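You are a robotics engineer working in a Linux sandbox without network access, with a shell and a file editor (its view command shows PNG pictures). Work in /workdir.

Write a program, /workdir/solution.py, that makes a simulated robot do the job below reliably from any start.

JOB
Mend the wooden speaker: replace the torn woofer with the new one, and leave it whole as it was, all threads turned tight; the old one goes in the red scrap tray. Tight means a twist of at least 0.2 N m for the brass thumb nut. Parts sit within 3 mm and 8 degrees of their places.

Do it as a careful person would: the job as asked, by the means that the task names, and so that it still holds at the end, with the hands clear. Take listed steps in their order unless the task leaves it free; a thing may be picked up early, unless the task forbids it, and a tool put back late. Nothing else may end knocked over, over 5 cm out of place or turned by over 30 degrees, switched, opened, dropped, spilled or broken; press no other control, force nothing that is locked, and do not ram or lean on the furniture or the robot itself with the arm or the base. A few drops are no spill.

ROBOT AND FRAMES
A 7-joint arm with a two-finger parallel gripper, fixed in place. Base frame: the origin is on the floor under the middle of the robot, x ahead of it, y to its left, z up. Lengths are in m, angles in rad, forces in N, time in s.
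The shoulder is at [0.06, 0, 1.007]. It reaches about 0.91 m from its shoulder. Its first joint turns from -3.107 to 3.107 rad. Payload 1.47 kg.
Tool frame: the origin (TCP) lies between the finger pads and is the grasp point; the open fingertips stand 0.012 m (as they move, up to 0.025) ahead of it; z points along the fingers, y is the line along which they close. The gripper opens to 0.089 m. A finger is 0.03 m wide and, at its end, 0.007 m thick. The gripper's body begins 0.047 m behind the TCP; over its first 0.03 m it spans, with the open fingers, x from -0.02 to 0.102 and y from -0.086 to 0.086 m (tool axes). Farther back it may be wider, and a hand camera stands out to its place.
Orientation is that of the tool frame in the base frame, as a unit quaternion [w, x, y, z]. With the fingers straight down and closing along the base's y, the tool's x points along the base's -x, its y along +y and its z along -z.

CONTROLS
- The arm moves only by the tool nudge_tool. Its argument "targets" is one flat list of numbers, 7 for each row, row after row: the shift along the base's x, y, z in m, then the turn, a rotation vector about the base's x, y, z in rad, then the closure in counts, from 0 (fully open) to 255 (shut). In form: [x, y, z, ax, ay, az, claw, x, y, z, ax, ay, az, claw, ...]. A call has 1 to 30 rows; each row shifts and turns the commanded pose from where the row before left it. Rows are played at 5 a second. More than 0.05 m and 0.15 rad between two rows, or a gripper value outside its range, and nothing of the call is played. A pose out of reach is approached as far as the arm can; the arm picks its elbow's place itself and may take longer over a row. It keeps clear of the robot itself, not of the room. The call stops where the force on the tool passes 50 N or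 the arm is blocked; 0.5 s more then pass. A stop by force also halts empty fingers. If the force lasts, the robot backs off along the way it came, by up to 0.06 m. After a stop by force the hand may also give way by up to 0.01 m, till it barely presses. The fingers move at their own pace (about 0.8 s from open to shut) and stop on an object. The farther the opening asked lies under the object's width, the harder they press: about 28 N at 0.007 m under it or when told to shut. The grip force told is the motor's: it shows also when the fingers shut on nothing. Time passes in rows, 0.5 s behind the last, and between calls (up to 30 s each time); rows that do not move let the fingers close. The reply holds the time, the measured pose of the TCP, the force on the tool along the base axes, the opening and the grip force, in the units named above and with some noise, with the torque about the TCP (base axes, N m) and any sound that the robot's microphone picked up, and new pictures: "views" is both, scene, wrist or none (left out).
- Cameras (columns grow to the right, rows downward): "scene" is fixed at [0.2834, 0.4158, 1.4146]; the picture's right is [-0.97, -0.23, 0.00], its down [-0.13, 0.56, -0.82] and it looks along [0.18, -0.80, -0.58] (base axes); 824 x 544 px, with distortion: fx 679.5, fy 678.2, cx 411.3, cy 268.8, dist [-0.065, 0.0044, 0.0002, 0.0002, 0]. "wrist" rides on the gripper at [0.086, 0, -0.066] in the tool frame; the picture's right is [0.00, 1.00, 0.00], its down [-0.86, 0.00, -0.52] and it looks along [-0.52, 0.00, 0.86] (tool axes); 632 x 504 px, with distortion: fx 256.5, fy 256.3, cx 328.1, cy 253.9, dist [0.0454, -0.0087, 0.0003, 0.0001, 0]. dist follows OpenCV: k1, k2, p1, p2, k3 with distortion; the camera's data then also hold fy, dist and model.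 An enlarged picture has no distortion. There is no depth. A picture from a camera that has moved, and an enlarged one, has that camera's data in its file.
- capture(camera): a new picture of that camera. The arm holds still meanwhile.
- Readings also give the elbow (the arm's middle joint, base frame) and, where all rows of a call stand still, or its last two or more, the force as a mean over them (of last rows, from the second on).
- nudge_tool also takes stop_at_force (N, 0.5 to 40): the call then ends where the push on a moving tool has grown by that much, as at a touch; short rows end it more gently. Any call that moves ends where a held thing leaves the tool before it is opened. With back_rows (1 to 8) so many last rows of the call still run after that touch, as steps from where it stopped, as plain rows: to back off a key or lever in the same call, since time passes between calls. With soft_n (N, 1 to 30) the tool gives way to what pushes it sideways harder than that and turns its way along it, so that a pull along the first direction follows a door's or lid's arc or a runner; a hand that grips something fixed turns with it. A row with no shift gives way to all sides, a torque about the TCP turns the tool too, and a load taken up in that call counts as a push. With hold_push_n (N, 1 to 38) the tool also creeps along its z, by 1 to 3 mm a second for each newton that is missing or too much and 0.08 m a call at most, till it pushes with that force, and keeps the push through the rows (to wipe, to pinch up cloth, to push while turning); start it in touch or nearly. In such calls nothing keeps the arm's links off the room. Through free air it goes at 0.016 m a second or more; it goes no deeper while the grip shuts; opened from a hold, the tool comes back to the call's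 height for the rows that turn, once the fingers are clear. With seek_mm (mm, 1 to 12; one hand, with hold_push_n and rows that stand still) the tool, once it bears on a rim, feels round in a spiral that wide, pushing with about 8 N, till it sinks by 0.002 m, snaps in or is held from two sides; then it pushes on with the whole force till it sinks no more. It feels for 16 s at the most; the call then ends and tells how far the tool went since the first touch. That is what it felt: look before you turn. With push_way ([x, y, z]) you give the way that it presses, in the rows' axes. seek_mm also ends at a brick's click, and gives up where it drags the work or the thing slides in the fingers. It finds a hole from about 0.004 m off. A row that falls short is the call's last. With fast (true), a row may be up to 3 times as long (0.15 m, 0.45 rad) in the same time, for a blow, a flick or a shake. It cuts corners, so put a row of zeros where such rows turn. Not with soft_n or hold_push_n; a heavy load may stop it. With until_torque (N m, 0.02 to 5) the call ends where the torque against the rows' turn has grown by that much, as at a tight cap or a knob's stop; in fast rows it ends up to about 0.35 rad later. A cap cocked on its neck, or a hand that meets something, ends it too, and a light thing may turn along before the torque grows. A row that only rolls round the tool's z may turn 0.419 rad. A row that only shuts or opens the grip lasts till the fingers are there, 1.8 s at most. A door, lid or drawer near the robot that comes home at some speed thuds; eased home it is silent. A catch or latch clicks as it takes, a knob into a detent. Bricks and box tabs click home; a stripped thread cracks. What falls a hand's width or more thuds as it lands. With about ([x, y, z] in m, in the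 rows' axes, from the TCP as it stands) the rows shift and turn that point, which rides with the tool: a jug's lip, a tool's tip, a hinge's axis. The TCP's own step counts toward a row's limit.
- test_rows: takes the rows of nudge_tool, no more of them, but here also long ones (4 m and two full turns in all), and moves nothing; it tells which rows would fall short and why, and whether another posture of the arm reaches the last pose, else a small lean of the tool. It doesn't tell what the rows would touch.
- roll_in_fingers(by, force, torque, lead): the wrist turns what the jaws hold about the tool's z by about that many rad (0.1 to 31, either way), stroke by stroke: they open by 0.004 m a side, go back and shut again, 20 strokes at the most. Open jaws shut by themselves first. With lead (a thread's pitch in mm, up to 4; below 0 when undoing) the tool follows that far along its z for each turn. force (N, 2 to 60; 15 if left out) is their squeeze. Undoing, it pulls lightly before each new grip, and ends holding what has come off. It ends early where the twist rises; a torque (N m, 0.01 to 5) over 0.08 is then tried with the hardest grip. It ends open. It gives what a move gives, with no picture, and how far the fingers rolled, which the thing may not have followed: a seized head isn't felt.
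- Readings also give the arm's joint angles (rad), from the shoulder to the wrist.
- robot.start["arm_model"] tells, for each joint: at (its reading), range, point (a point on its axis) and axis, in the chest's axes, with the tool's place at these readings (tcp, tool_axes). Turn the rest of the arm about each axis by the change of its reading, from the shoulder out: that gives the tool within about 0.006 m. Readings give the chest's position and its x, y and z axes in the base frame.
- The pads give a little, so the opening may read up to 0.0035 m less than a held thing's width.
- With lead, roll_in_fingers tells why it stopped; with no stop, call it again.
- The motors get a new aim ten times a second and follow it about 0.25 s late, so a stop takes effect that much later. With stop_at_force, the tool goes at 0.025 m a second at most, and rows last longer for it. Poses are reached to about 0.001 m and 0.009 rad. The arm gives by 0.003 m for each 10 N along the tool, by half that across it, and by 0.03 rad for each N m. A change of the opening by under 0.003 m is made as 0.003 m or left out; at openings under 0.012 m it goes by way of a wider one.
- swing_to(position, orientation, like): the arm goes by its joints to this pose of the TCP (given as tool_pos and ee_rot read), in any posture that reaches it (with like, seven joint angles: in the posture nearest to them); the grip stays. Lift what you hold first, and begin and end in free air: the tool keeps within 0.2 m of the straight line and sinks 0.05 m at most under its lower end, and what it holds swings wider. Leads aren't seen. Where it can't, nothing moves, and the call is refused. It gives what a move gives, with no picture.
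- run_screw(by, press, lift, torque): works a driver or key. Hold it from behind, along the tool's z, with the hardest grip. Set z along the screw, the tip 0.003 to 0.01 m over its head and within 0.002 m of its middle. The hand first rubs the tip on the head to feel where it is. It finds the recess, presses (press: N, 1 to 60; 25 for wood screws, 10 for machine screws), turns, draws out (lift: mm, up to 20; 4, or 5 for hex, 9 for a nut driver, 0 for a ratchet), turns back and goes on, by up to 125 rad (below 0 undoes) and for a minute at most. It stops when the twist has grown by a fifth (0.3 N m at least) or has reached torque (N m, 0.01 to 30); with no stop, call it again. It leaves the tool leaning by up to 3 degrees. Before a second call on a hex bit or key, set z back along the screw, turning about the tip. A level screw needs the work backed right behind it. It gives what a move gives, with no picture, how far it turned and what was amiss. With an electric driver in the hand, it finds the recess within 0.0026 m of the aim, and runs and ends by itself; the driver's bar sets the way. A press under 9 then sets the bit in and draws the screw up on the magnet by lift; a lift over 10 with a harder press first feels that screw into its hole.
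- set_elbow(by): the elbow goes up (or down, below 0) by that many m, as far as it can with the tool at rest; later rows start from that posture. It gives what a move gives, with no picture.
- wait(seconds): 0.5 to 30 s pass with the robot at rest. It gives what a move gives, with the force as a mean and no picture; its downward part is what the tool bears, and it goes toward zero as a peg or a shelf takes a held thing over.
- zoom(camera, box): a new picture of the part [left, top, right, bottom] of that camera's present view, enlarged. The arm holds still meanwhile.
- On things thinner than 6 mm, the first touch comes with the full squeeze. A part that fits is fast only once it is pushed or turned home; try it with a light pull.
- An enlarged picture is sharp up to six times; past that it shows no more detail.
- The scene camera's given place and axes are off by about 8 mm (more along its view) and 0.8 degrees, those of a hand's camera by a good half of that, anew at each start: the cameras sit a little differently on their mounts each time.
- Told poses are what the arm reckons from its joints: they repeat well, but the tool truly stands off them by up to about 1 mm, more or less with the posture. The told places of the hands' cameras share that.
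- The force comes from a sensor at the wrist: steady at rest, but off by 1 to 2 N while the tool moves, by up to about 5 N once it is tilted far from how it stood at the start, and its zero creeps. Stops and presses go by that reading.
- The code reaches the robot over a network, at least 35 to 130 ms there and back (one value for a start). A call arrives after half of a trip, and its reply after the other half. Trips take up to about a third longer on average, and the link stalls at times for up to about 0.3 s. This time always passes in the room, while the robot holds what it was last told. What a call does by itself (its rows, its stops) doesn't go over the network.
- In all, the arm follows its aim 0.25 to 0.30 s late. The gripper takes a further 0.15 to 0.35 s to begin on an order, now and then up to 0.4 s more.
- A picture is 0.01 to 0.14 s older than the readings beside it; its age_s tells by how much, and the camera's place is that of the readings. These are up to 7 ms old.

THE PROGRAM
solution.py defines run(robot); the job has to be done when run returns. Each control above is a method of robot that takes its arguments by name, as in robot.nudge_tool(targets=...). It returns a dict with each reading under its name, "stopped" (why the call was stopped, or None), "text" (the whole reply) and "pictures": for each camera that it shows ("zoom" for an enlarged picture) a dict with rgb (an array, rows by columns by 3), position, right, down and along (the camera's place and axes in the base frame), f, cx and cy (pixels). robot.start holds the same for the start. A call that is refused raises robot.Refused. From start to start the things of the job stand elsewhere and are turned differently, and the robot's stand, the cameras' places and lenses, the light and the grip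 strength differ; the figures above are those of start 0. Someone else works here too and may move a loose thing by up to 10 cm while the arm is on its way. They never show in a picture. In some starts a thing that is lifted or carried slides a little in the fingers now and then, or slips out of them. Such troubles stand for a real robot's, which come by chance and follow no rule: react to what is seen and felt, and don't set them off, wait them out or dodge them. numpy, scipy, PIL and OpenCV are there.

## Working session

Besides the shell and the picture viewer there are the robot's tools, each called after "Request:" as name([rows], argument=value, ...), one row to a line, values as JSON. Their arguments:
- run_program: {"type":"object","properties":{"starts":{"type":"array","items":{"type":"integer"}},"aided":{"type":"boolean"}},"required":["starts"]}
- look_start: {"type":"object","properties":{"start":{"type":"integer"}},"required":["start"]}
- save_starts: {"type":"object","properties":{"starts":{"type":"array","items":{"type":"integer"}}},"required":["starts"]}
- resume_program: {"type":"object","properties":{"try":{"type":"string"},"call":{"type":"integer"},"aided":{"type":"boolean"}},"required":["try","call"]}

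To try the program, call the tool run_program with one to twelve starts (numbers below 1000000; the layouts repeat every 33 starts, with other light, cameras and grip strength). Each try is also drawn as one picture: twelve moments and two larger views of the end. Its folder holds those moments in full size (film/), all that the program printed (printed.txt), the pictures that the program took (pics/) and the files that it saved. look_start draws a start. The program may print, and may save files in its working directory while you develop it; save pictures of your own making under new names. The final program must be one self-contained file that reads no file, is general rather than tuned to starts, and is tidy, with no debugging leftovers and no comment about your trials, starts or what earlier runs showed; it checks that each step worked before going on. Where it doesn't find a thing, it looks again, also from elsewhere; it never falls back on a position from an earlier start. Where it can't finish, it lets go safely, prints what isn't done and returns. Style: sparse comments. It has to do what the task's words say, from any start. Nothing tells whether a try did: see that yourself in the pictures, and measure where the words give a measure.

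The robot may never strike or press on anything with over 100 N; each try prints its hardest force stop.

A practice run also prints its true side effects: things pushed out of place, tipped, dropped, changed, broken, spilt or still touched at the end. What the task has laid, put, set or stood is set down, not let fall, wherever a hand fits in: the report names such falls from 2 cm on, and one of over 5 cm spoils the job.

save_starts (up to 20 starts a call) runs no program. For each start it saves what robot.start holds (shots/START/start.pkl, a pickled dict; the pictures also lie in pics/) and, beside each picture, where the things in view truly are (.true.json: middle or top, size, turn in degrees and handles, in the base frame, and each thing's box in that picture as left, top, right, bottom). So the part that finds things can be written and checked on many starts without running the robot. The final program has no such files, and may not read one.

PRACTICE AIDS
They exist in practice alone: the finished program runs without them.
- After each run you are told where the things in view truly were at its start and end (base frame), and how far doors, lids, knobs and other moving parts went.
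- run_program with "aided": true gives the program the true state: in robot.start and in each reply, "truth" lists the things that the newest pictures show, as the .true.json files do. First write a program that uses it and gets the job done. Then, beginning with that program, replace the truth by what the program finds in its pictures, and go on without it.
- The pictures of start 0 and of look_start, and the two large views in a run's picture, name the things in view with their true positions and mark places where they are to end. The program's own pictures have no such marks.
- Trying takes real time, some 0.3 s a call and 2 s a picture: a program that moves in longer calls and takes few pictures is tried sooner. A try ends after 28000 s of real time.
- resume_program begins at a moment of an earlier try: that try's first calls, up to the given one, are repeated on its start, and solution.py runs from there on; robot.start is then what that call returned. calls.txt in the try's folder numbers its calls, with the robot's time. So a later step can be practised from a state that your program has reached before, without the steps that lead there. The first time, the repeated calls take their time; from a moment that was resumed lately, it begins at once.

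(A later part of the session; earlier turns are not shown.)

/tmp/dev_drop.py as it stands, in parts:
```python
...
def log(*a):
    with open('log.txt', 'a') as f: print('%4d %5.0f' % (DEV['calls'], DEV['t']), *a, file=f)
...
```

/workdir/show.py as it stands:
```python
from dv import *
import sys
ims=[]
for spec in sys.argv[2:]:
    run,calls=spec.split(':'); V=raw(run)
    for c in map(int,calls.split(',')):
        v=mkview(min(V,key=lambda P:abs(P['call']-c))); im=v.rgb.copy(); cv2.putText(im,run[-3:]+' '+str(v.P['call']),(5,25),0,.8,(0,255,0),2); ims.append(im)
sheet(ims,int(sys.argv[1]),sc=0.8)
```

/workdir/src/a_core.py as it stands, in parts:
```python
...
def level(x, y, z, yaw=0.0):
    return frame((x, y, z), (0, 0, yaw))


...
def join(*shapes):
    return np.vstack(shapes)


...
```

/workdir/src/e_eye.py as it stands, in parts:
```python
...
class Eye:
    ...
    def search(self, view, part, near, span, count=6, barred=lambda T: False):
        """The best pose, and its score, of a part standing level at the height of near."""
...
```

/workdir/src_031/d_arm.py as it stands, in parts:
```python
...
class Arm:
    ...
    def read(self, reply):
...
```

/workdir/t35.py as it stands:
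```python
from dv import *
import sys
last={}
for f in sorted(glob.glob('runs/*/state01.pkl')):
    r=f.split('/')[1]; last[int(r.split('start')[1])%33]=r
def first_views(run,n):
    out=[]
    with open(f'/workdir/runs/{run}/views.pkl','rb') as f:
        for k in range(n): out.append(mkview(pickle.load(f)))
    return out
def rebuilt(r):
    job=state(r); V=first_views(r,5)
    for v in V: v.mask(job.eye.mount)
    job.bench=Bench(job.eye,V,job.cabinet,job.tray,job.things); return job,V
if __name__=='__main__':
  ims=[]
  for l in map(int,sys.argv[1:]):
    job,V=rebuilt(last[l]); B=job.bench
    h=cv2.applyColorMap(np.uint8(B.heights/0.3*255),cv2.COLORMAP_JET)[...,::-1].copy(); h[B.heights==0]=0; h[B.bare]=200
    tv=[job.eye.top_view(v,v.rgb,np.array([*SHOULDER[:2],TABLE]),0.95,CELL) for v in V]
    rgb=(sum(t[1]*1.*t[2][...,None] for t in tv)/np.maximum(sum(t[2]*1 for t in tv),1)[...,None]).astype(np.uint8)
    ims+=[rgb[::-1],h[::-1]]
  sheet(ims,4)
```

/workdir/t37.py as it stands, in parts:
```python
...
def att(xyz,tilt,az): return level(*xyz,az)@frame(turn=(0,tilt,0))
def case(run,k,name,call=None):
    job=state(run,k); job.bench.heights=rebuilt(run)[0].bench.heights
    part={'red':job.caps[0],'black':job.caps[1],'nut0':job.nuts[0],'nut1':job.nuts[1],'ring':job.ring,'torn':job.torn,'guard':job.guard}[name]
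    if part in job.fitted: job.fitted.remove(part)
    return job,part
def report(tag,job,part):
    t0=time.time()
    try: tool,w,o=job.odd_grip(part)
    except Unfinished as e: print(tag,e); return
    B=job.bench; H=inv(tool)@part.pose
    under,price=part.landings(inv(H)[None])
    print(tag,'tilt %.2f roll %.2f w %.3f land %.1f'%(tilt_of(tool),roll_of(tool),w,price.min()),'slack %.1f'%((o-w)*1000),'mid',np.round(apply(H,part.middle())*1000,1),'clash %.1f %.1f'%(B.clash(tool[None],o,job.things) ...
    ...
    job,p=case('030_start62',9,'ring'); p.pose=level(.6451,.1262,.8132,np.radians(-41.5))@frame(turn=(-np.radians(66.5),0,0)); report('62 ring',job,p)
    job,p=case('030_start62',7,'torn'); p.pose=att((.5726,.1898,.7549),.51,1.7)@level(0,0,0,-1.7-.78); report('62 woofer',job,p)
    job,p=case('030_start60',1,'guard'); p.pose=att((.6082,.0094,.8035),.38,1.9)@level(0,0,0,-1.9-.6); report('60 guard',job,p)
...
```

Request:
run_program(starts=[59,67,48,62,53,63,41,68,70,72,74,84], aided=true)

```text
start 59: the program ran to its end; ended at 2172 s after 945 calls; force stops 0; side effects: none; picture: runs/032_start59/film.png
truly, at the start (base frame, m): speaker cabinet middle [0.645, 0.032, 0.796], turned -48.0 degrees; woofer middle [0.835, 0.171, 0.774], turned 133.0 degrees; clamp ring middle [0.621, 0.059, 0.832], turned -48.0 degrees; brass thumb nut middle [0.57, 0.014, 0.845], turned -48.0 degrees; brass thumb nut middle [0.673, 0.105, 0.845], turned -48.0 degrees; red terminal cap middle [0.66, -0.011, 0.836], turned -48.0 degrees; black terminal cap middle [0.687, 0.013, 0.836], turned -48.0 degrees; wire guard middle [0.645, 0.032, 0.852], turned -48.0 degrees; torn woofer middle [0.632, 0.047, 0.806], turned -48.0 degrees; scrap tray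 top [0.605, 0.329, 0.744], turned -45.0 degrees
truly, at the end (base frame, m): speaker cabinet middle [0.645, 0.032, 0.796], turned -48.0 degrees; woofer middle [0.631, 0.047, 0.806], turned -49.0 degrees; clamp ring middle [0.621, 0.06, 0.832], turned -48.0 degrees; brass thumb nut middle [0.569, 0.013, 0.845], turned -156.0 degrees; brass thumb nut middle [0.672, 0.105, 0.845], turned -44.0 degrees; red terminal cap middle [0.659, -0.011, 0.836], turned 20.0 degrees; black terminal cap middle [0.686, 0.013, 0.836], turned -17.0 degrees; wire guard middle [0.645, 0.032, 0.852], turned -48.0 degrees; torn woofer middle [0.605, 0.329, 0.778], turned -45.0 degrees; scrap tray top [0.605, 0.329, 0.744], turned -45.0 degrees; red scrap tray middle [0.605, 0.329, 0.755], turned -45.0 degrees
the hand was stopped on its way; trying again
the fingers met something over the red cap; trying again
the fingers missed the red cap; trying again
the hand was stopped on its way; trying again
the hand was stopped on its way; trying again
done

start 67: the program ran to its end; ended at 1139 s after 495 calls; force stops 0; side effects: none; picture: runs/032_start67/film.png
truly, at the start (base frame, m): speaker cabinet middle [0.594, 0.079, 0.796], turned -43.0 degrees; woofer middle [0.864, 0.179, 0.774], turned -115.0 degrees; clamp ring middle [0.568, 0.103, 0.832], turned -43.0 degrees; brass thumb nut middle [0.521, 0.053, 0.845], turned -43.0 degrees; brass thumb nut middle [0.615, 0.154, 0.845], turned -43.0 degrees; red terminal cap middle [0.613, 0.037, 0.836], turned -43.0 degrees; black terminal cap middle [0.637, 0.064, 0.836], turned -43.0 degrees; wire guard middle [0.594, 0.079, 0.852], turned -43.0 degrees; torn woofer middle [0.58, 0.092, 0.806], turned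 -43.0 degrees; scrap tray top [0.569, 0.364, 0.744], turned -45.0 degrees; red scrap tray middle [0.569, 0.364, 0.755], turned -45.0 degrees
truly, at the end (base frame, m): speaker cabinet middle [0.594, 0.079, 0.796], turned -43.0 degrees; woofer middle [0.155, 0.566, 0.774], turned -42.0 degrees; clamp ring middle [0.42, 0.221, 0.746], turned -40.0 degrees; brass thumb nut middle [-0.004, 0.557, 0.747], turned 95.0 degrees; brass thumb nut middle [-0.008, 0.652, 0.747], turned -11.0 degrees; red terminal cap middle [0.736, -0.126, 0.749], turned -90.0 degrees; black terminal cap middle [0.485, 0.526, 0.749], turned 40.0 degrees; wire guard middle [0.33, 0.46, 0.768], turned 40.0 degrees; torn woofer middle [0.569, 0.364, 0.778], turned -45.0 degrees; scrap tray top [0.569, 0.364, 0.744], turned -45.0 degrees; green channel board middle [0.264, 0.655, 0.756], turned -45.0 degrees; blue channel board middle [0.309, 0.61, 0.756], turned -45.0 degrees; yellow fader cap middle [0.328, 0.725, 0.746], turned -45.0 degrees; needle meter middle [0.378, 0.689, 0.751], turned -45.0 degrees
the hand was stopped on its way; trying again
the thumb nut did not come along; trying again
the hand was stopped on its way; trying again
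the hand was stopped on its way; trying again
the new woofer did not come down where it should; trying again
FAILED Unfinished('there is no room to put the new woofer down')

start 48: the program ran to its end; ended at 2176 s after 835 calls; force stops 0; side effects: none; picture: runs/032_start48/film.png
truly, at the start (base frame, m): speaker cabinet middle [0.66, -0.021, 0.796], turned -38.0 degrees; woofer middle [0.842, 0.152, 0.774], turned -138.0 degrees; clamp ring middle [0.631, 0.001, 0.832], turned -38.0 degrees; brass thumb nut middle [0.589, -0.053, 0.845], turned -38.0 degrees; brass thumb nut middle [0.674, 0.056, 0.845], turned -38.0 degrees; red terminal cap middle [0.682, -0.061, 0.836], turned -38.0 degrees; black terminal cap middle [0.704, -0.033, 0.836], turned -38.0 degrees; wire guard middle [0.66, -0.021, 0.852], turned -38.0 degrees; torn woofer middle [0.644, -0.009, 0.806], turned -38.0 degrees; scrap tray top [0.64, 0.294, 0.744], turned -45.0 degrees
truly, at the end (base frame, m): speaker cabinet middle [0.659, -0.02, 0.796], turned -38.0 degrees; woofer middle [0.644, -0.008, 0.806], turned -39.0 degrees; clamp ring middle [0.631, 0.002, 0.832], turned -39.0 degrees; brass thumb nut middle [0.588, -0.052, 0.845], turned 69.0 degrees; brass thumb nut middle [0.674, 0.056, 0.845], turned -130.0 degrees; red terminal cap middle [0.681, -0.061, 0.836], turned -44.0 degrees; black terminal cap middle [0.703, -0.032, 0.836], turned -44.0 degrees; wire guard middle [0.659, -0.02, 0.852], turned -38.0 degrees; torn woofer middle [0.637, 0.292, 0.778], turned -44.0 degrees; scrap tray top [0.637, 0.292, 0.744], turned -44.0 degrees; red scrap tray middle [0.637, 0.292, 0.755], turned -44.0 degrees
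the hand was stopped on its way; trying again
the hand was stopped on its way; trying again
the thumb nut is caught; trying again
the hand was stopped on its way; trying again
done

start 62: the program did not end by itself; ended at 509 s after 236 calls; force stops 0; side effects: sp torn was dropped, not set down; picture: runs/032_start62/film.png
truly, at the start (base frame, m): speaker cabinet middle [0.624, 0.026, 0.796], turned -41.0 degrees; woofer middle [0.838, 0.094, 0.774], turned -120.0 degrees; clamp ring middle [0.597, 0.05, 0.832], turned -41.0 degrees; brass thumb nut middle [0.552, -0.002, 0.845], turned -41.0 degrees; brass thumb nut middle [0.643, 0.102, 0.845], turned -41.0 degrees; red terminal cap middle [0.644, -0.015, 0.836], turned -41.0 degrees; black terminal cap middle [0.668, 0.012, 0.836], turned -41.0 degrees; wire guard middle [0.624, 0.026, 0.852], turned -41.0 degrees; torn woofer middle [0.61, 0.039, 0.806], turned -41.0 degrees; scrap tray top [0.499, 0.364, 0.744], turned -45.0 degrees
truly, at the end (base frame, m): speaker cabinet middle [0.624, 0.026, 0.796], turned -41.0 degrees; woofer middle [0.838, 0.094, 0.774], turned -120.0 degrees; clamp ring middle [0.695, 0.246, 0.746], turned -50.0 degrees; brass thumb nut middle [0.399, 0.535, 0.747], turned 11.0 degrees; red terminal cap middle [0.645, -0.165, 0.749], turned -120.0 degrees; black terminal cap middle [0.331, 0.541, 0.749], turned 10.0 degrees; wire guard middle [0.405, 0.191, 0.768], turned -40.0 degrees; torn woofer middle [0.584, 0.197, 0.79], turned -39.0 degrees; scrap tray top [0.499, 0.364, 0.744], turned -45.0 degrees; red scrap tray middle [0.499, 0.364, 0.755], turned -45.0 degrees; speaker leaflet middle [0.817, 0.473, 0.873], turned -47.0 degrees
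the hand was stopped on its way; trying again

start 53: the program ran to its end; ended at 2024 s after 886 calls; force stops 0; side effects: none; picture: runs/032_start53/film.png
truly, at the start (base frame, m): speaker cabinet middle [0.656, 0.002, 0.796], turned -47.0 degrees; woofer middle [0.897, 0.071, 0.774], turned 171.0 degrees; clamp ring middle [0.632, 0.029, 0.832], turned -47.0 degrees; brass thumb nut middle [0.581, -0.018, 0.845], turned -47.0 degrees; brass thumb nut middle [0.682, 0.076, 0.845], turned -47.0 degrees; red terminal cap middle [0.672, -0.041, 0.836], turned -47.0 degrees; black terminal cap middle [0.698, -0.016, 0.836], turned -47.0 degrees; wire guard middle [0.656, 0.002, 0.852], turned -47.0 degrees; torn woofer middle [0.643, 0.017, 0.806], turned -47.0 degrees; scrap tray top [0.64, 0.294, 0.744], turned -45.0 degrees; red scrap tray middle [0.64, 0.294, 0.755], turned -45.0 degrees
truly, at the end (base frame, m): speaker cabinet middle [0.656, 0.002, 0.796], turned -47.0 degrees; woofer middle [0.643, 0.016, 0.806], turned -47.0 degrees; clamp ring middle [0.631, 0.029, 0.832], turned -47.0 degrees; brass thumb nut middle [0.581, -0.019, 0.845], turned 60.0 degrees; brass thumb nut middle [0.682, 0.076, 0.845], turned -122.0 degrees; red terminal cap middle [0.672, -0.041, 0.836], turned -34.0 degrees; black terminal cap middle [0.698, -0.016, 0.836], turned -58.0 degrees; wire guard middle [0.656, 0.002, 0.852], turned -47.0 degrees; torn woofer middle [0.641, 0.293, 0.778], turned -45.0 degrees; scrap tray top [0.64, 0.293, 0.744], turned -45.0 degrees; red scrap tray middle [0.64, 0.293, 0.755], turned -45.0 degrees
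the hand was stopped on its way; trying again
the hand was stopped on its way; trying again
the clamp ring is not where it was; trying again
the hand was stopped on its way; trying again
done

start 63: the program ran to its end; ended at 1743 s after 803 calls; force stops 0; side effects: none; picture: runs/032_start63/film.png
truly, at the start (base frame, m): speaker cabinet middle [0.227, 0.368, 0.796], turned -6.0 degrees; woofer middle [0.553, 0.396, 0.774], turned -92.0 degrees; clamp ring middle [0.191, 0.372, 0.832], turned -6.0 degrees; brass thumb nut middle [0.183, 0.304, 0.845], turned -6.0 degrees; brass thumb nut middle [0.198, 0.441, 0.845], turned -6.0 degrees; red terminal cap middle [0.266, 0.346, 0.836], turned -6.0 degrees; black terminal cap middle [0.27, 0.382, 0.836], turned -6.0 degrees; wire guard middle [0.227, 0.368, 0.852], turned -6.0 degrees; torn woofer middle [0.207, 0.37, 0.806], turned -6.0 degrees; scrap tray top [0.383, 0.594, 0.744], turned -20.0 degrees; blue channel board middle [-0.163, 0.55, 0.756], turned 0.0 degrees
truly, at the end (base frame, m): speaker cabinet middle [0.226, 0.368, 0.796], turned -6.0 degrees; woofer middle [0.207, 0.371, 0.806], turned -6.0 degrees; clamp ring middle [0.19, 0.373, 0.832], turned -7.0 degrees; brass thumb nut middle [0.183, 0.303, 0.845], turned -7.0 degrees; brass thumb nut middle [0.198, 0.44, 0.845], turned -144.0 degrees; red terminal cap middle [0.266, 0.345, 0.836], turned -20.0 degrees; black terminal cap middle [0.27, 0.381, 0.836], turned 8.0 degrees; wire guard middle [0.226, 0.368, 0.852], turned -6.0 degrees; torn woofer middle [0.383, 0.596, 0.778], turned -20.0 degrees; scrap tray top [0.383, 0.594, 0.744], turned -20.0 degrees; red scrap tray middle [0.383, 0.594, 0.755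], turned -20.0 degrees
the hand was stopped on its way; trying again
the hand was stopped on its way; trying again
the hand was stopped on its way; trying again
the hand was stopped on its way; trying again
done

start 41: the program ran to its end; ended at 1462 s after 699 calls; force stops 0; side effects: none; picture: runs/032_start41/film.png
truly, at the start (base frame, m): speaker cabinet middle [0.674, 0.044, 0.796], turned -42.0 degrees; woofer middle [0.918, 0.083, 0.774], turned 162.0 degrees; clamp ring middle [0.647, 0.067, 0.832], turned -42.0 degrees; brass thumb nut middle [0.602, 0.016, 0.845], turned -42.0 degrees; brass thumb nut middle [0.693, 0.119, 0.845], turned -42.0 degrees; red terminal cap middle [0.694, 0.002, 0.836], turned -42.0 degrees; black terminal cap middle [0.718, 0.029, 0.836], turned -42.0 degrees; wire guard middle [0.674, 0.044, 0.852], turned -42.0 degrees; torn woofer middle [0.66, 0.056, 0.806], turned -42.0 degrees; scrap tray top [0.64, 0.364, 0.744], turned -45.0 degrees
truly, at the end (base frame, m): speaker cabinet middle [0.674, 0.043, 0.796], turned -42.0 degrees; woofer middle [0.66, 0.056, 0.806], turned -41.0 degrees; clamp ring middle [0.647, 0.067, 0.832], turned -41.0 degrees; brass thumb nut middle [0.601, 0.016, 0.845], turned -21.0 degrees; brass thumb nut middle [0.693, 0.119, 0.845], turned -96.0 degrees; red terminal cap middle [0.693, 0.002, 0.836], turned -96.0 degrees; black terminal cap middle [0.717, 0.029, 0.836], turned 0.0 degrees; wire guard middle [0.674, 0.043, 0.852], turned -42.0 degrees; torn woofer middle [0.64, 0.364, 0.778], turned -45.0 degrees; scrap tray top [0.64, 0.364, 0.744], turned -45.0 degrees; red scrap tray middle [0.64, 0.364, 0.755], turned -45.0 degrees
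the hand was stopped on its way; trying again
the hand was stopped on its way; trying again
the hand was stopped on its way; trying again
done

start 68: the program ran to its end; ended at 1384 s after 438 calls; force stops 0; side effects: sp nut0 on the floor; picture: runs/032_start68/film.png
truly, at the start (base frame, m): speaker cabinet middle [0.663, 0.144, 0.796], turned -45.0 degrees; woofer middle [0.843, 0.012, 0.774], turned 23.0 degrees; clamp ring middle [0.637, 0.169, 0.832], turned -45.0 degrees; brass thumb nut middle [0.588, 0.12, 0.845], turned -45.0 degrees; brass thumb nut middle [0.685, 0.218, 0.845], turned -45.0 degrees; red terminal cap middle [0.68, 0.101, 0.836], turned -45.0 degrees; black terminal cap middle [0.705, 0.127, 0.836], turned -45.0 degrees; wire guard middle [0.663, 0.144, 0.852], turned -45.0 degrees; torn woofer middle [0.649, 0.157, 0.806], turned -45.0 degrees; scrap tray top [0.498, 0.364, 0.744], turned -45.0 degrees
truly, at the end (base frame, m): speaker cabinet middle [0.662, 0.144, 0.796], turned -45.0 degrees; woofer middle [0.843, 0.012, 0.774], turned 23.0 degrees; clamp ring middle [0.637, 0.169, 0.832], turned -45.0 degrees; brass thumb nut middle [0.56, 0.049, 0.747], turned -129.0 degrees; red terminal cap middle [0.536, -0.016, 0.749], turned -40.0 degrees; black terminal cap middle [0.451, 0.0, 0.749], turned -95.0 degrees; wire guard middle [0.361, 0.206, 0.768], turned -40.0 degrees; torn woofer middle [0.648, 0.157, 0.806], turned -45.0 degrees; scrap tray top [0.498, 0.364, 0.744], turned -45.0 degrees; red scrap tray middle [0.498, 0.364, 0.755], turned -45.0 degrees; speaker leaflet middle [0.754, 0.433, 0.873], turned -37.0 degrees
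the hand was stopped on its way; trying again
FAILED Unfinished('the thumb nut was not found')

start 70: the program ran to its end; ended at 1961 s after 851 calls; force stops 0; side effects: none; picture: runs/032_start70/film.png
truly, at the start (base frame, m): speaker cabinet middle [0.442, 0.134, 0.796], turned -45.0 degrees; woofer middle [0.696, 0.072, 0.774], turned 120.0 degrees; clamp ring middle [0.417, 0.16, 0.832], turned -45.0 degrees; brass thumb nut middle [0.368, 0.111, 0.845], turned -45.0 degrees; brass thumb nut middle [0.466, 0.208, 0.845], turned -45.0 degrees; red terminal cap middle [0.459, 0.091, 0.836], turned -45.0 degrees; black terminal cap middle [0.485, 0.117, 0.836], turned -45.0 degrees; wire guard middle [0.442, 0.134, 0.852], turned -45.0 degrees; torn woofer middle [0.429, 0.148, 0.806], turned -45.0 degrees; scrap tray top [0.498, 0.364, 0.744], turned -45.0 degrees; red scrap tray middle [0.498, 0.364, 0.755], turned -45.0 degrees
truly, at the end (base frame, m): speaker cabinet middle [0.442, 0.134, 0.796], turned -45.0 degrees; woofer middle [0.429, 0.147, 0.806], turned -45.0 degrees; clamp ring middle [0.416, 0.159, 0.832], turned -45.0 degrees; brass thumb nut middle [0.367, 0.111, 0.845], turned 27.0 degrees; brass thumb nut middle [0.465, 0.208, 0.845], turned -162.0 degrees; red terminal cap middle [0.459, 0.091, 0.836], turned -51.0 degrees; black terminal cap middle [0.484, 0.117, 0.836], turned -71.0 degrees; wire guard middle [0.442, 0.134, 0.852], turned -45.0 degrees; torn woofer middle [0.499, 0.364, 0.778], turned -45.0 degrees; scrap tray top [0.498, 0.364, 0.744], turned -45.0 degrees; red scrap tray middle [0.498, 0.364, 0.755], turned -45.0 degrees
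the hand was stopped on its way; trying again
the hand was stopped on its way; trying again
the hand was stopped on its way; trying again
the hand was stopped on its way; trying again
a thumb nut does not come tight; trying again
done

start 72: the program ran to its end; ended at 848 s after 325 calls; force stops 0; side effects: none; picture: runs/032_start72/film.png
truly, at the start (base frame, m): speaker cabinet middle [0.536, 0.113, 0.796], turned -56.0 degrees; woofer middle [0.787, -0.051, 0.774], turned 107.0 degrees; clamp ring middle [0.516, 0.143, 0.832], turned -56.0 degrees; brass thumb nut middle [0.459, 0.104, 0.845], turned -56.0 degrees; brass thumb nut middle [0.573, 0.181, 0.845], turned -56.0 degrees; red terminal cap middle [0.545, 0.068, 0.836], turned -56.0 degrees; black terminal cap middle [0.574, 0.088, 0.836], turned -56.0 degrees; wire guard middle [0.536, 0.113, 0.852], turned -56.0 degrees; torn woofer middle [0.525, 0.129, 0.806], turned -56.0 degrees; scrap tray top [0.675, 0.274, 0.744], turned -60.0 degrees
truly, at the end (base frame, m): speaker cabinet middle [0.536, 0.113, 0.796], turned -56.0 degrees; woofer middle [0.787, -0.051, 0.774], turned 107.0 degrees; clamp ring middle [0.515, 0.143, 0.832], turned -56.0 degrees; brass thumb nut middle [0.458, 0.104, 0.845], turned -56.0 degrees; brass thumb nut middle [0.993, 0.165, 0.753], turned 179.0 degrees; red terminal cap middle [0.745, 0.07, 0.749], turned 20.0 degrees; black terminal cap middle [0.661, -0.029, 0.749], turned -70.0 degrees; wire guard middle [0.255, 0.455, 0.768], turned 40.0 degrees; torn woofer middle [0.525, 0.129, 0.806], turned -56.0 degrees; scrap tray top [0.675, 0.275, 0.744], turned -60.0 degrees; speaker leaflet middle [0.92, 0.383, 0.873], turned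 -45.0 degrees; body sleeve middle [0.962, -0.071, 0.775], turned -45.0 degrees; red scrap tray middle [0.675, 0.275, 0.755], turned -60.0 degrees; cream knob middle [1.054, -0.049, 0.748], turned -45.0 degrees; mesh head middle [1.027, -0.14, 0.771], turned -45.0 degrees; cream knob middle [1.096, -0.092, 0.748], turned -45.0 degrees
the hand was stopped on its way; trying again
the hand was stopped on its way; trying again
FAILED Unfinished('the thumb nut lies where the fingers cannot get at it')

start 74: the program ran to its end; ended at 2517 s after 1009 calls; force stops 0; side effects: none; picture: runs/032_start74/film.png
truly, at the start (base frame, m): speaker cabinet middle [0.674, 0.043, 0.796], turned -42.0 degrees; woofer middle [0.918, 0.083, 0.774], turned 162.0 degrees; clamp ring middle [0.647, 0.067, 0.832], turned -42.0 degrees; brass thumb nut middle [0.602, 0.016, 0.845], turned -42.0 degrees; brass thumb nut middle [0.693, 0.119, 0.845], turned -42.0 degrees; red terminal cap middle [0.694, 0.002, 0.836], turned -42.0 degrees; black terminal cap middle [0.718, 0.029, 0.836], turned -42.0 degrees; wire guard middle [0.674, 0.043, 0.852], turned -42.0 degrees; torn woofer middle [0.66, 0.056, 0.806], turned -42.0 degrees; scrap tray top [0.64, 0.364, 0.744], turned -45.0 degrees; red scrap tray middle [0.64, 0.364, 0.755], turned -45.0 degrees
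truly, at the end (base frame, m): speaker cabinet middle [0.674, 0.043, 0.796], turned -42.0 degrees; woofer middle [0.66, 0.056, 0.806], turned -41.0 degrees; clamp ring middle [0.647, 0.067, 0.832], turned -42.0 degrees; brass thumb nut middle [0.601, 0.016, 0.845], turned -132.0 degrees; brass thumb nut middle [0.693, 0.119, 0.845], turned -55.0 degrees; red terminal cap middle [0.693, 0.002, 0.836], turned -172.0 degrees; black terminal cap middle [0.717, 0.029, 0.836], turned -4.0 degrees; wire guard middle [0.674, 0.043, 0.852], turned -42.0 degrees; torn woofer middle [0.64, 0.364, 0.778], turned -45.0 degrees; scrap tray top [0.639, 0.364, 0.744], turned -45.0 degrees; red scrap tray middle [0.639, 0.364, 0.755], turned -45.0 degrees
the hand was stopped on its way; trying again
the fingers met something over the red cap; trying again
the red cap did not come down where it should; trying again
the fingers missed the red cap; trying again
the hand was stopped on its way; trying again
the hand was stopped on its way; trying again
done

start 84: the program ran to its end; ended at 2398 s after 986 calls; force stops 0; side effects: none; picture: runs/032_start84/film.png
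truly, at the start (base frame, m): speaker cabinet middle [0.729, -0.025, 0.796], turned -18.0 degrees; woofer middle [0.894, 0.101, 0.774], turned -42.0 degrees; clamp ring middle [0.695, -0.014, 0.832], turned -18.0 degrees; brass thumb nut middle [0.673, -0.079, 0.845], turned -18.0 degrees; brass thumb nut middle [0.716, 0.052, 0.845], turned -18.0 degrees; red terminal cap middle [0.763, -0.055, 0.836], turned -18.0 degrees; black terminal cap middle [0.774, -0.021, 0.836], turned -18.0 degrees; wire guard middle [0.729, -0.025, 0.852], turned -18.0 degrees; torn woofer middle [0.71, -0.019, 0.806], turned -18.0 degrees; scrap tray top [0.605, 0.329, 0.744], turned -45.0 degrees
truly, at the end (base frame, m): speaker cabinet middle [0.729, -0.025, 0.796], turned -18.0 degrees; woofer middle [0.711, -0.019, 0.806], turned -18.0 degrees; clamp ring middle [0.695, -0.014, 0.832], turned -18.0 degrees; brass thumb nut middle [0.673, -0.08, 0.845], turned -127.0 degrees; brass thumb nut middle [0.716, 0.052, 0.845], turned 173.0 degrees; red terminal cap middle [0.763, -0.055, 0.836], turned -31.0 degrees; black terminal cap middle [0.774, -0.021, 0.836], turned -44.0 degrees; wire guard middle [0.729, -0.025, 0.852], turned -18.0 degrees; torn woofer middle [0.605, 0.329, 0.778], turned -45.0 degrees; body sleeve middle [1.032, -0.141, 0.775], turned -45.0 degrees
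the hand was stopped on its way; trying again
the hand was stopped on its way; trying again
the fingers met something over the black cap; trying again
the hand was stopped on its way; trying again
the hand was stopped on its way; trying again
the fingers missed the wire guard; trying again
done
```

```bash
cd /workdir; tail -12 runs/032_start62/log.txt | cut -c1-220; tail -5 runs/032_start62/printed.txt; tail -3 runs/032_start62/calls.txt | cut -c1-200; ls runs/032_start62 | head -30; echo; grep -n "" runs/032_start67/log.txt | sed -n '/step 8/,$p' | cut -c1-240 | head -50
```

```text
 206   440    settled 1.0 [0.27 -0.04 0.20 mm | 0.3 0.1 -0.1 deg]
 207   443    settled 1.0 [-0.17 0.21 0.40 mm | -0.3 0.1 -0.0 deg]
 208   444 grasp torn woofer [-0.16 -0.07 -0.10 mm | -0.3 0.1 -0.1 deg] 0.0 w0.0218 F[ 0.7  0.1 -0.4] T[-0.04  0.07  0.03] j7 0.78 
 209   446 lift w0.0218 F[ 0.  -0.3 -4.4] T[0.02 0.02 0.01] j7 0.78 
 211   452    ! nudge_tool  heard: thud
 213   456 DROP torn woofer 11 28 [56.17 23.82 94.4 ]
 213   456 RETRY the hand was stopped on its way w0.0000 F[ 0.2 -0.1 -0.5] T[0.   0.01 0.01] j7 1.20 
 218   462 locate cabinet (0.6241 0.0255 0.7397 y-41.4 t0.0) 0.79 [0.30 -0.47 -0.27 mm | 0.0 -0.0 0.0 deg] true-est [-0.09  0.52 -0.23] yaw 0.4 tilt 0
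 218   462    cabinet [0.29 -0.36 0.06 mm | -0.0 -0.0 0.1 deg]
 227   481 examine torn woofer [56.2  23.87 79.3 ] (0.5739 0.1911 0.7531 y-38.8 t26.8) 0.89 0.71 true-est [0.68 0.26 0.29] yaw -0.2 tilt 27
 236   509 examine torn woofer [56.99 21.46 80.04] (0.5742 0.1911 0.7536 y-38.7 t26.9) 0.89 0.74 true-est [ 0.45  0.21 -0.22] yaw -0.3 tilt 27
 236   509 sought 0.74
the hand was stopped on its way; trying again
234 507.6 s nudge_tool
235 508.6 s wait
236 508.7 s zoom
calls.txt
film
film.png
log.txt
pics
printed.txt
solution.py
state01.pkl
state02.pkl
state03.pkl
state04.pkl
state05.pkl
state06.pkl
state07.pkl
views.pkl

194: 421  1005 == step 8 put_on new woofer
195: 424  1009 locate cabinet (0.5940 0.0792 0.7398 y-43.1 t0.0) 0.78 [-0.09 -0.16 -0.18 mm | 0.0 -0.0 -0.1 deg] true-est [ 0.01 -0.16 -0.32] yaw 0.1 tilt 0
196: 424  1009    cabinet [-0.14 -0.01 0.09 mm | 0.0 -0.0 -0.0 deg]
197: 428  1013 locate new woofer (0.8709 0.1943 0.7400 y-115.3 t0.0) 0.86 [0.86 -1.39 -0.05 mm | 0.0 0.0 0.3 deg] true-est [ 0.16 -0.42 -0.45] yaw 0.3 tilt 0
198: 432  1020    settled 0.7 [0.09 0.18 0.80 mm | 0.2 -0.0 -0.1 deg]
199: 433  1020 last look new woofer [-0.27 -0.01 0.04 mm | -0.0 -0.0 0.1 deg] 0.73 true-est [ 0.02 -0.65 -0.54] yaw 0.1 tilt 0
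200: 433  1020    settled 1.0 [-0.01 0.40 0.73 mm | 0.2 -0.0 0.0 deg]
201: 434  1022    settled 1.0 [-0.25 0.03 -0.35 mm | 0.1 -0.0 0.1 deg]
202: 435  1024 grasp new woofer [0.16 -0.86 -0.69 mm | 0.1 0.2 0.1 deg] 0.55 w0.0220 F[-1.4  1.   2. ] T[-0.06 -0.14 -0.04] j7 0.12 
203: 436  1026 lift w0.0220 F[-1.3  0.8 -2.3] T[-0.12 -0.02 -0.06] j7 0.12 
204: 437  1026 aside new woofer (0.1400 0.5750 0.7400 y-40.0 t0.0) (0.1387 0.5676 0.8153 y79.8 t31.7) 0.04 True
205: 438  1030    ! nudge_tool  heard: thud
206: 440  1033 DROP new woofer 9 29 [80.   29.36 94.3 ]
207: 440  1033 RETRY the hand was stopped on its way w0.0000 F[-1.5  0.9  1. ] T[-0.15 -0.1  -0.1 ] j7 0.07 
208: 445  1040 locate cabinet (0.5941 0.0789 0.7399 y-43.2 t0.0) 0.79 [0.14 -0.27 -0.10 mm | 0.0 -0.0 -0.2 deg] true-est [-0.08  0.08 -0.4 ] yaw 0.2 tilt 0
209: 445  1040    cabinet [0.13 -0.21 0.08 mm | 0.0 -0.0 -0.1 deg]
210: 454  1050 examine new woofer [80.74 29.57 79.3 ] (0.8272 0.2862 0.7403 y-110.6 t0.9) 1.0 0.79 true-est [ 0.06 -0.56 -0.79] yaw 0.6 tilt 0
211: 463  1067 examine new woofer [82.8  28.59 79.33] (0.8278 0.2855 0.7401 y-110.5 t0.4) 1.0 0.82 true-est [-0.23 -0.09 -0.64] yaw 0.5 tilt 0
212: 463  1067 sought 0.82
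213: 466  1086 locate cabinet (0.5940 0.0789 0.7401 y-43.1 t0.0) 0.78 [0.04 -0.33 0.11 mm | 0.0 -0.0 -0.1 deg] true-est [ 0.03  0.06 -0.61] yaw 0.1 tilt 0
214: 466  1086    cabinet [0.01 -0.24 0.26 mm | -0.0 -0.0 -0.1 deg]
215: 470  1090 locate new woofer (0.8280 0.2854 0.7401 y-110.5 t0.0) 0.86 [0.07 0.26 0.09 mm | -0.0 0.0 0.0 deg] true-est [-0.23  0.06 -0.59] yaw 0.5 tilt 0
216: 475  1098    settled 0.6 [-0.45 -0.57 0.23 mm | -0.1 -0.3 -0.2 deg]
217: 476  1098 last look new woofer [-0.21 -0.03 0.02 mm | -0.0 -0.0 0.2 deg] 0.73 true-est [-0.33 -0.13 -0.52] yaw 0.3 tilt 0
218: 476  1098    settled 1.0 [-0.52 -0.39 0.19 mm | -0.2 -0.3 0.0 deg]
219: 481  1104    settled 0.5 [-0.05 0.40 0.31 mm | -0.1 0.1 -0.2 deg]
220: 482  1105 grasp new woofer [-0.14 0.38 0.27 mm | 0.4 0.0 0.0 deg] 0.45 w0.0220 F[-1.   1.2  0.6] T[-0.14 -0.11 -0.07] j7 0.14 
221: 483  1107 lift w0.0220 F[-1.7  0.6 -3.1] T[-0.12 -0.16 -0.07] j7 0.14 
222: 484  1108 aside new woofer (0.1400 0.5750 0.7400 y-40.0 t0.0) (0.1391 0.5690 0.8143 y80.0 t25.8) 0.03 True
223: 488  1124 hold new woofer [-0.74 0.34 -4.48 mm | 0.5 0.7 2.1 deg] 0.74 0.18 true-est [0.4  0.28 0.05] yaw 0.2 tilt 1
224: 490  1126    settled 0.6 [-0.68 -0.27 0.53 mm | 0.3 -0.1 -0.3 deg]
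225: 491  1128 lower 3.5 [-0.44  0.57 16.13] w0.0216 F[-1.9  0.5 -0.2] T[-0.09 -0.24 -0.11] j7 0.18 stopped in row 11: FORCE
226: 491  1128 RETRY the new woofer did not come down where it should w0.0216 F[-1.9  0.5 -0.2] T[-0.09 -0.24 -0.11] j7 0.18 stopped in row 11: FORCE
227: 492  1132 Traceback (most recent call last):
228:  File "solution.py", line 2037, in run
229:    (job.attempt(step, *parts) if hasattr(job, 'attempt') else step(*parts))
230:     ~~~~~~~~~~~^^^^^^^^^^^^^^
231:  File "solution.py", line 1186, in attempt
232:    self.recover(part, tries > 2)
233:    ~~~~~~~~~~~~^^^^^^^^^^^^^^^^^
234:  File "solution.py", line 1196, in recover
235:    self.empty_hand()
236:    ~~~~~~~~~~~~~~~^^
237:  File "solution.py", line 1207, in empty_hand
238:    self.lay_aside(part)
239:    ~~~~~~~~~~~~~~^^^^^^
240:  File "solution.py", line 1487, in lay_aside
241:    raise Unfinished(f"there is no room to put the {part.name} down")
242:<run_path>.Unfinished: there is no room to put the new woofer down
243:
```

```bash
cd /workdir && sed -n '484,495p' runs/032_start67/calls.txt | cut -c1-200; python show.py 2 032_start67:488 >/dev/null; ls runs/032_start67/film | tail -4; python - <<'EOF'
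import cv2,glob
f=sorted(glob.glob('/workdir/runs/032_start67/film/*'))
print(f[-3:])
a=cv2.imread('/workdir/m.png'); b=cv2.imread(f[-1])
h=520; r=lambda i: cv2.resize(i,(int(i.shape[1]*h/i.shape[0]),h))
import numpy as np
cv2.imwrite('/workdir/m.png',np.hstack([r(a)[:,:660],r(b)]))
EOF
```

```text
484 1115.0 s nudge_tool
485 1119.6 s nudge_tool
486 1123.8 s nudge_tool
487 1123.9 s zoom
488 1125.0 s nudge_tool
489 1125.8 s nudge_tool
490 1128.5 s nudge_tool
491 1132.3 s nudge_tool
492 1136.2 s nudge_tool
493 1137.7 s nudge_tool
494 1138.8 s nudge_tool
08_636s.png
09_880s.png
10_978s.png
11_1139s.png
['/workdir/runs/032_start67/film/09_880s.png', '/workdir/runs/032_start67/film/10_978s.png', '/workdir/runs/032_start67/film/11_1139s.png']
```

View /workdir/m.png

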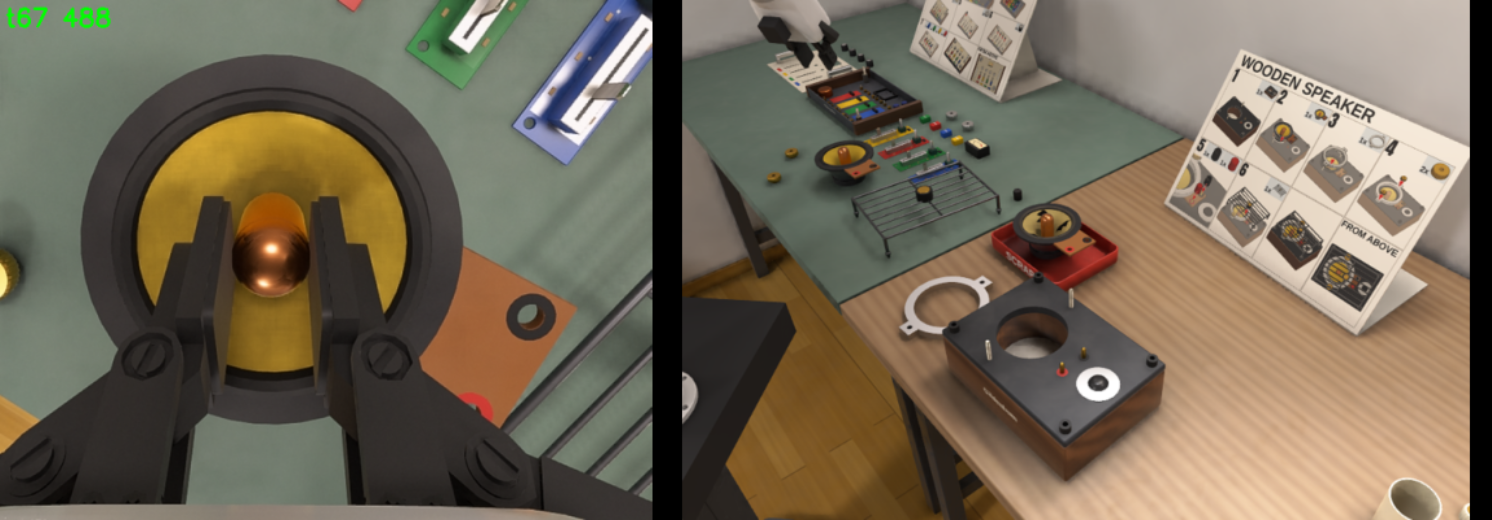

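```bash
cd /workdir && tail -3 runs/032_start67/log.txt | cut -c1-240; grep -n " lower 3.5" runs/032_start*/log.txt | awk '{print $0}' | grep -v "FORCE" | head -3 | cut -c1-200; python - <<'EOF'
import re,glob
rows=[]
for f in glob.glob('/workdir/runs/0[23]*_start*/log.txt'):
    L=open(f).read().split('\n')
    for i,l in enumerate(L):
        m=re.search(r'lower (\S+) \[(.*?)\] w(\S+) F\[(.*?)\]',l)
        if m and m[1]=='3.5':
            z=float(m[2].split()[2])
            if z>5 or z<-4: rows.append((f.split('/')[3],l[:130],[x[:150] for x in L[max(0,i-6):i] if 'hold' in x or 'aside' in x]))
for r in sorted(rows): print(*r,sep='\n     ')
EOF
```

```text
    raise Unfinished(f"there is no room to put the {part.name} down")
<run_path>.Unfinished: there is no room to put the new woofer down

023_start38
      177   335 lower 3.5 [-0.51  0.32 11.16] w0.0155 F[-0.6 -0.5  0.3] T[ 0.   -0.04 -0.08] j7 1.76 
     []
023_start39
      179   348 lower 3.5 [-0.04 -0.05 32.15] w0.0256 F[ 3.1 -2.6  0.4] T[0.03 0.32 0.59] j7 2.61 stopped in row 5: FORCE
     []
023_start39
      582  1094 lower 3.5 [-0.16  0.2  40.26] w0.0000 F[ 4.1 -4.5 -0.3] T[0.27 0.28 0.82] j7 0.17 stops so far: 1 | stopped in row 1: t
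     [' 580  1093 hold thumb nut [0.56 -0.60 4.04 mm | -0.0 -0.5 -0.0 deg] 0.38 0.06 true-est [-1.09 -0.15  2.71] yaw 94.7 tilt 105']
024_start71
      681  1374 lower 3.5 [-0.31  0.59 14.58] w0.0156 F[-1.4  2.3  1.2] T[-0.18 -0.14  0.01] j7 -2.16 stopped in row 11: FORCE J[ 0.24 
     [' 676  1355 aside black cap (0.5350 0.4900 0.7400 y120.0 t0.0) (0.5433 0.4756 0.7658 y120.0 t65.9) -1.32']
025_start88
      250   503 lower 3.5 [ 0.59  0.48 35.09] w0.0220 F[ 1.4 -0.2 -5.6] T[0.11 0.16 0.07] j7 1.54 
     [' 242   475 aside new woofer (-0.1100 0.3900 0.7400 y-80.0 t0.0) (-0.1118 0.3849 0.8145 y70.1 t22.9) 0.77', ' 247   495 hold new woofer [0.15 -0.02 0.29 mm | -0.1 0.0 0.0 deg] 0.68 0.59 true-est [ 0.43 -0.27 -0.39] yaw -0.3 tilt 0']
028_start116
      655  1272 lower 3.5 [ 0.31  0.54 22.42] w0.0156 F[ 0.  -0.3  0.8] T[0.04 0.09 0.04] j7 2.20 stopped in row 9: FORCE J[ 1.55  1.11
     [' 650  1255 aside black cap (0.3750 0.6100 0.7400 y-10.0 t0.0) (0.3525 0.6140 0.7649 y-10.0 t65.9) 1.3']
028_start116
      666  1296 lower 3.5 [ 3.34 -2.43 43.47] w0.0156 F[ 2.  -0.1  0.8] T[ 0.08  0.1  -0.14] j7 2.22 stopped in row 2: FORCE J[ 0.9   1
     [' 650  1255 aside black cap (0.3750 0.6100 0.7400 y-10.0 t0.0) (0.3525 0.6140 0.7649 y-10.0 t65.9) 1.3', ' 656  1274 aside black cap (0.6950 0.2650 0.7400 y-50.0 t0.0) (0.6803 0.2825 0.7649 y-50.0 t65.9) 1.3', ' 661  1290 hold black cap [2.48 0.21 -6.25 mm | -0.0 7.5 0.0 deg] 0.27 0.11 true-est [-2.03  1.8   5.25] yaw -87.8 tilt 83']
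031_start62
      474   971 lower 3.5 [ 1.68  0.49 24.14] w0.0000 F[ 0.9 -0.1  0.4] T[ 0.02  0.08 -0.01] j7 -1.88 stopped in row 7: the held thing 
     [' 469   952 aside clamp ring (0.7000 0.2500 0.7400 y-20.0 t0.0) (0.6814 0.2335 0.7648 y133.4 t0.3) -1.97 True', ' 473   968 hold clamp ring [0.50 0.52 -0.54 mm | -0.2 0.7 0.1 deg] 0.03 -0.02 true-est [-56.94 -51.17  18.78] yaw -3.1 tilt 23']
031_start62
      510  1055 lower 3.5 [-0.55  0.9  11.28] w0.0133 F[ 0.9 -0.2 -0.7] T[0.09 0.08 0.01] j7 0.30 stopped in row 12: FORCE
     [' 506  1040 aside clamp ring (0.6800 0.2400 0.7400 y-40.0 t0.0) (0.6606 0.2841 0.7694 y20.0 t31.6) 0.09 True', ' 509  1051 hold clamp ring [-1.88 0.33 5.72 mm | 14.4 -6.1 -2.4 deg] 0.06 -0.02 true-est [-32.74  97.45 -11.46] yaw 3.0 tilt 7']
031_start62
      517  1078 lower 3.5 [ 0.67 -0.19 15.68] w0.0129 F[ 0.7 -0.7 -2.8] T[ 0.14 -0.01  0.06] j7 -1.09 stopped in row 11: FORCE
     [' 506  1040 aside clamp ring (0.6800 0.2400 0.7400 y-40.0 t0.0) (0.6606 0.2841 0.7694 y20.0 t31.6) 0.09 True', ' 509  1051 hold clamp ring [-1.88 0.33 5.72 mm | 14.4 -6.1 -2.4 deg] 0.06 -0.02 true-est [-32.74  97.45 -11.46] yaw 3.0 tilt 7', ' 511  1057 aside clamp ring (0.2350 0.4600 0.7400 y20.0 t0.0) (0.1871 0.4653 0.7694 y80.0 t31.6) -0.09 True', ' 516  1075 hold clamp ring [-3.12 -5.43 4.13 mm | 2.1 -1.5 -0.0 deg] 0.09 0.01 true-est [-102.06   23.07   -2.42] yaw 2.4 tilt 16']
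031_start62
      522  1096 lower 3.5 [-0.11  0.4  15.08] w0.0129 F[ 0.8 -0.7 -3.2] T[0.2  0.05 0.05] j7 0.21 stopped in row 11: FORCE
     [' 511  1057 aside clamp ring (0.2350 0.4600 0.7400 y20.0 t0.0) (0.1871 0.4653 0.7694 y80.0 t31.6) -0.09 True', ' 516  1075 hold clamp ring [-3.12 -5.43 4.13 mm | 2.1 -1.5 -0.0 deg] 0.09 0.01 true-est [-102.06   23.07   -2.42] yaw 2.4 tilt 16', ' 518  1081 aside clamp ring (0.0450 0.5900 0.7400 y40.0 t0.0) (-0.0018 0.5786 0.7694 y100.0 t31.6) -0.07 True', ' 521  1093 hold clamp ring [-4.29 -7.00 5.30 mm | -3.3 5.0 -3.4 deg] 0.1 0.02 true-est [-103.38  -13.09   -4.26] yaw 5.5 tilt 15']
031_start64
      493   981 lower 3.5 [-0.36 -0.19 11.7 ] w0.0255 F[ 1.9  0.1 -0.3] T[ 0.01  0.13 -0.23] j7 2.27 stopped in row 12: FORCE J[ 0.48  
     [' 488   962 aside thumb nut (0.7350 -0.0350 0.7400 y-70.0 t0.0) (0.7271 -0.0132 0.7639 y-70.0 t65.9) 1.2 False']
031_start64
      499  1004 lower 3.5 [ 0.86 -0.61  5.5 ] w0.0255 F[-0.9  1.9  0.1] T[-0.17 -0.03 -0.08] j7 -1.97 stopped in row 3: FORCE J[-0.55  
     [' 488   962 aside thumb nut (0.7350 -0.0350 0.7400 y-70.0 t0.0) (0.7271 -0.0132 0.7639 y-70.0 t65.9) 1.2 False', ' 494   983 aside thumb nut (0.6350 0.2100 0.7400 y110.0 t0.0) (0.6429 0.1882 0.7639 y110.0 t65.9) -1.61 False']
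032_start53
      412  1048 lower 3.5 [-0.33  0.71  5.74] w0.0252 F[0.9 1.2 1.6] T[-0.23 -0.09  0.17] j7 -2.15 stopped in row 4: FORCE J[ 0.25  1.1
     [' 406  1028 aside thumb nut (0.5250 0.5050 0.7400 y120.0 t0.0) (0.5337 0.4899 0.7647 y120.0 t65.9) -1.29 False']
032_start67
      491  1128 lower 3.5 [-0.44  0.57 16.13] w0.0216 F[-1.9  0.5 -0.2] T[-0.09 -0.24 -0.11] j7 0.18 stopped in row 11: FORCE
     [' 484  1108 aside new woofer (0.1400 0.5750 0.7400 y-40.0 t0.0) (0.1391 0.5690 0.8143 y80.0 t25.8) 0.03 True', ' 488  1124 hold new woofer [-0.74 0.34 -4.48 mm | 0.5 0.7 2.1 deg] 0.74 0.18 true-est [0.4  0.28 0.05] yaw 0.2 tilt 1']
032_start74
      158   396 lower 3.5 [ 0.8   0.25 12.33] w0.0160 F[0.4 2.8 1.5] T[-0.32 -0.08  0.24] j7 -2.24 stopped in row 12: FORCE J[ 0.39  1.
     [' 154   381 aside red cap (0.4950 0.5250 0.7400 y120.0 t0.0) (0.5019 0.5130 0.7654 y120.0 t65.9) -1.23 False']
```

```bash
cd /workdir && for s in 68 72; do grep -B3 -A6 "DROP" runs/032_start$s/log.txt | tail -12 | cut -c1-200; echo; done; cat > t41.py <<'EOF'
from t37 import *
import tracemalloc
job,p=case('032_start62',7,'torn'); p.pose=att((.5742,.1911,.7536),.47,1.7)@level(0,0,0,-1.7-.675)
tracemalloc.start(); report('62 woofer',job,p); print(tracemalloc.get_traced_memory()[1]/1e6)
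EOF
python t41.py
```

```text
 187   393 aside thumb nut (0.5050 0.1050 0.7400 y-130.0 t0.0) (0.5047 0.1052 0.7686 y-129.8 t0.3) 2.5 True
 188   397    ! nudge_tool  heard: thud
 189   398    ! wait  heard: thud
 190   400 DROP thumb nut 6 29 [57.51 11.79 89.33]
 190   400 RETRY the hand was stopped on its way w0.0000 F[ 0.6 -0.7 -0.1] T[0.1  0.07 0.  ] j7 -0.81 
 195   407 locate cabinet (0.6620 0.1443 0.7399 y-44.8 t0.0) 0.79 [-0.58 -0.19 -0.07 mm | 0.0 -0.0 -0.1 deg] true-est [ 0.01 -0.31 -0.43] yaw -0.2 tilt 0
 195   407    cabinet [-0.63 -0.07 0.11 mm | -0.0 -0.0 -0.1 deg]
 204   425 examine thumb nut [57.49 11.79 84.47] (0.5934 0.0963 0.8213 y99.6 t81.6) -0.15 0.13 true-est [-28.55 -42.39 -73.29] yaw 131.4 tilt 0
 206   445    settled 1.0 [-0.09 0.02 0.32 mm | 0.1 0.2 -0.2 deg]
 208   447    settled 1.0 [0.14 -0.48 -0.41 mm | 0.0 -0.1 0.3 deg]

  66   142 sought 0.61
--
 165   374 pull False [-0.06 -0.21 -7.60 mm | 0.0 -0.0 0.2 deg] w0.0260 F[-0.6  0.1 -0.4] T[-0.01 -0.08  0.  ] j7 0.07 
 166   375 lift w0.0260 F[-0.6 -0.2 -0.4] T[ 0.03 -0.09  0.  ] j7 0.07 
 166   375 aside thumb nut (0.7350 0.1400 0.7400 y-60.0 t0.0) (0.7351 0.1401 0.7682 y-60.2 t0.1) 1.26 True
 169   381 DROP thumb nut 5 21 [63.16 17.05 89.31]
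 169   381 RETRY the hand was stopped on its way w0.0000 F[-1.   0.   0.2] T[ 0.   -0.14  0.01] j7 0.47 
 174   387 locate cabinet (0.5356 0.1127 0.7403 y-55.6 t0.0) 0.74 [-0.11 -0.12 0.31 mm | -0.0 -0.0 0.2 deg] true-est [ 0.43  0.3  -0.81] yaw -0.4 tilt 0
 174   387    cabinet [-0.04 -0.12 0.24 mm | -0.0 -0.0 0.2 deg]
 183   400 examine thumb nut [63.16 17.02 74.98] (0.6470 0.1938 0.7606 y-59.5 t89.9) -0.0 0.13 true-est [-182.94  -86.32   84.37] yaw 3.5 tilt 0
 185   422    settled 1.0 [0.31 -0.31 -0.26 mm | 0.2 -0.1 0.1 deg]
 188   426    settled 1.0 [-0.53 -0.31 0.47 mm | -0.0 0.2 -0.2 deg]

62 woofer tilt 0.32 roll -1.40 w 0.022 land 0.0 slack 6.5 mid [-3.8  0.  18. ] clash 0.1 0.0 11.9s
773.161195
```

```bash
cd /workdir && python - <<'EOF'
import re,glob,collections
C=collections.Counter(); n=0; far=[]
for f in sorted(glob.glob('runs/0[23]*_start*/log.txt')):
    if int(f[5:8])<22: continue
    L=open(f).read().split('\n'); n+=1
    step=''
    for i,l in enumerate(L):
        if '== step' in l: step=' '.join(l.split()[5:])
        if 'the held thing' in l and ' ! ' in l and not any('DROP' in x for x in L[i:i+5]):
            C[step]+=1
print(n,sum(C.values()))
for k,v in sorted(C.items()): print(v,k)
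EOF
```

```text
92 33
3 put_on black cap
3 put_on clamp ring
4 put_on new woofer
6 put_on thumb nut
2 put_on wire guard
3 take_off black cap
10 take_off thumb nut
2 take_off wire guard
```

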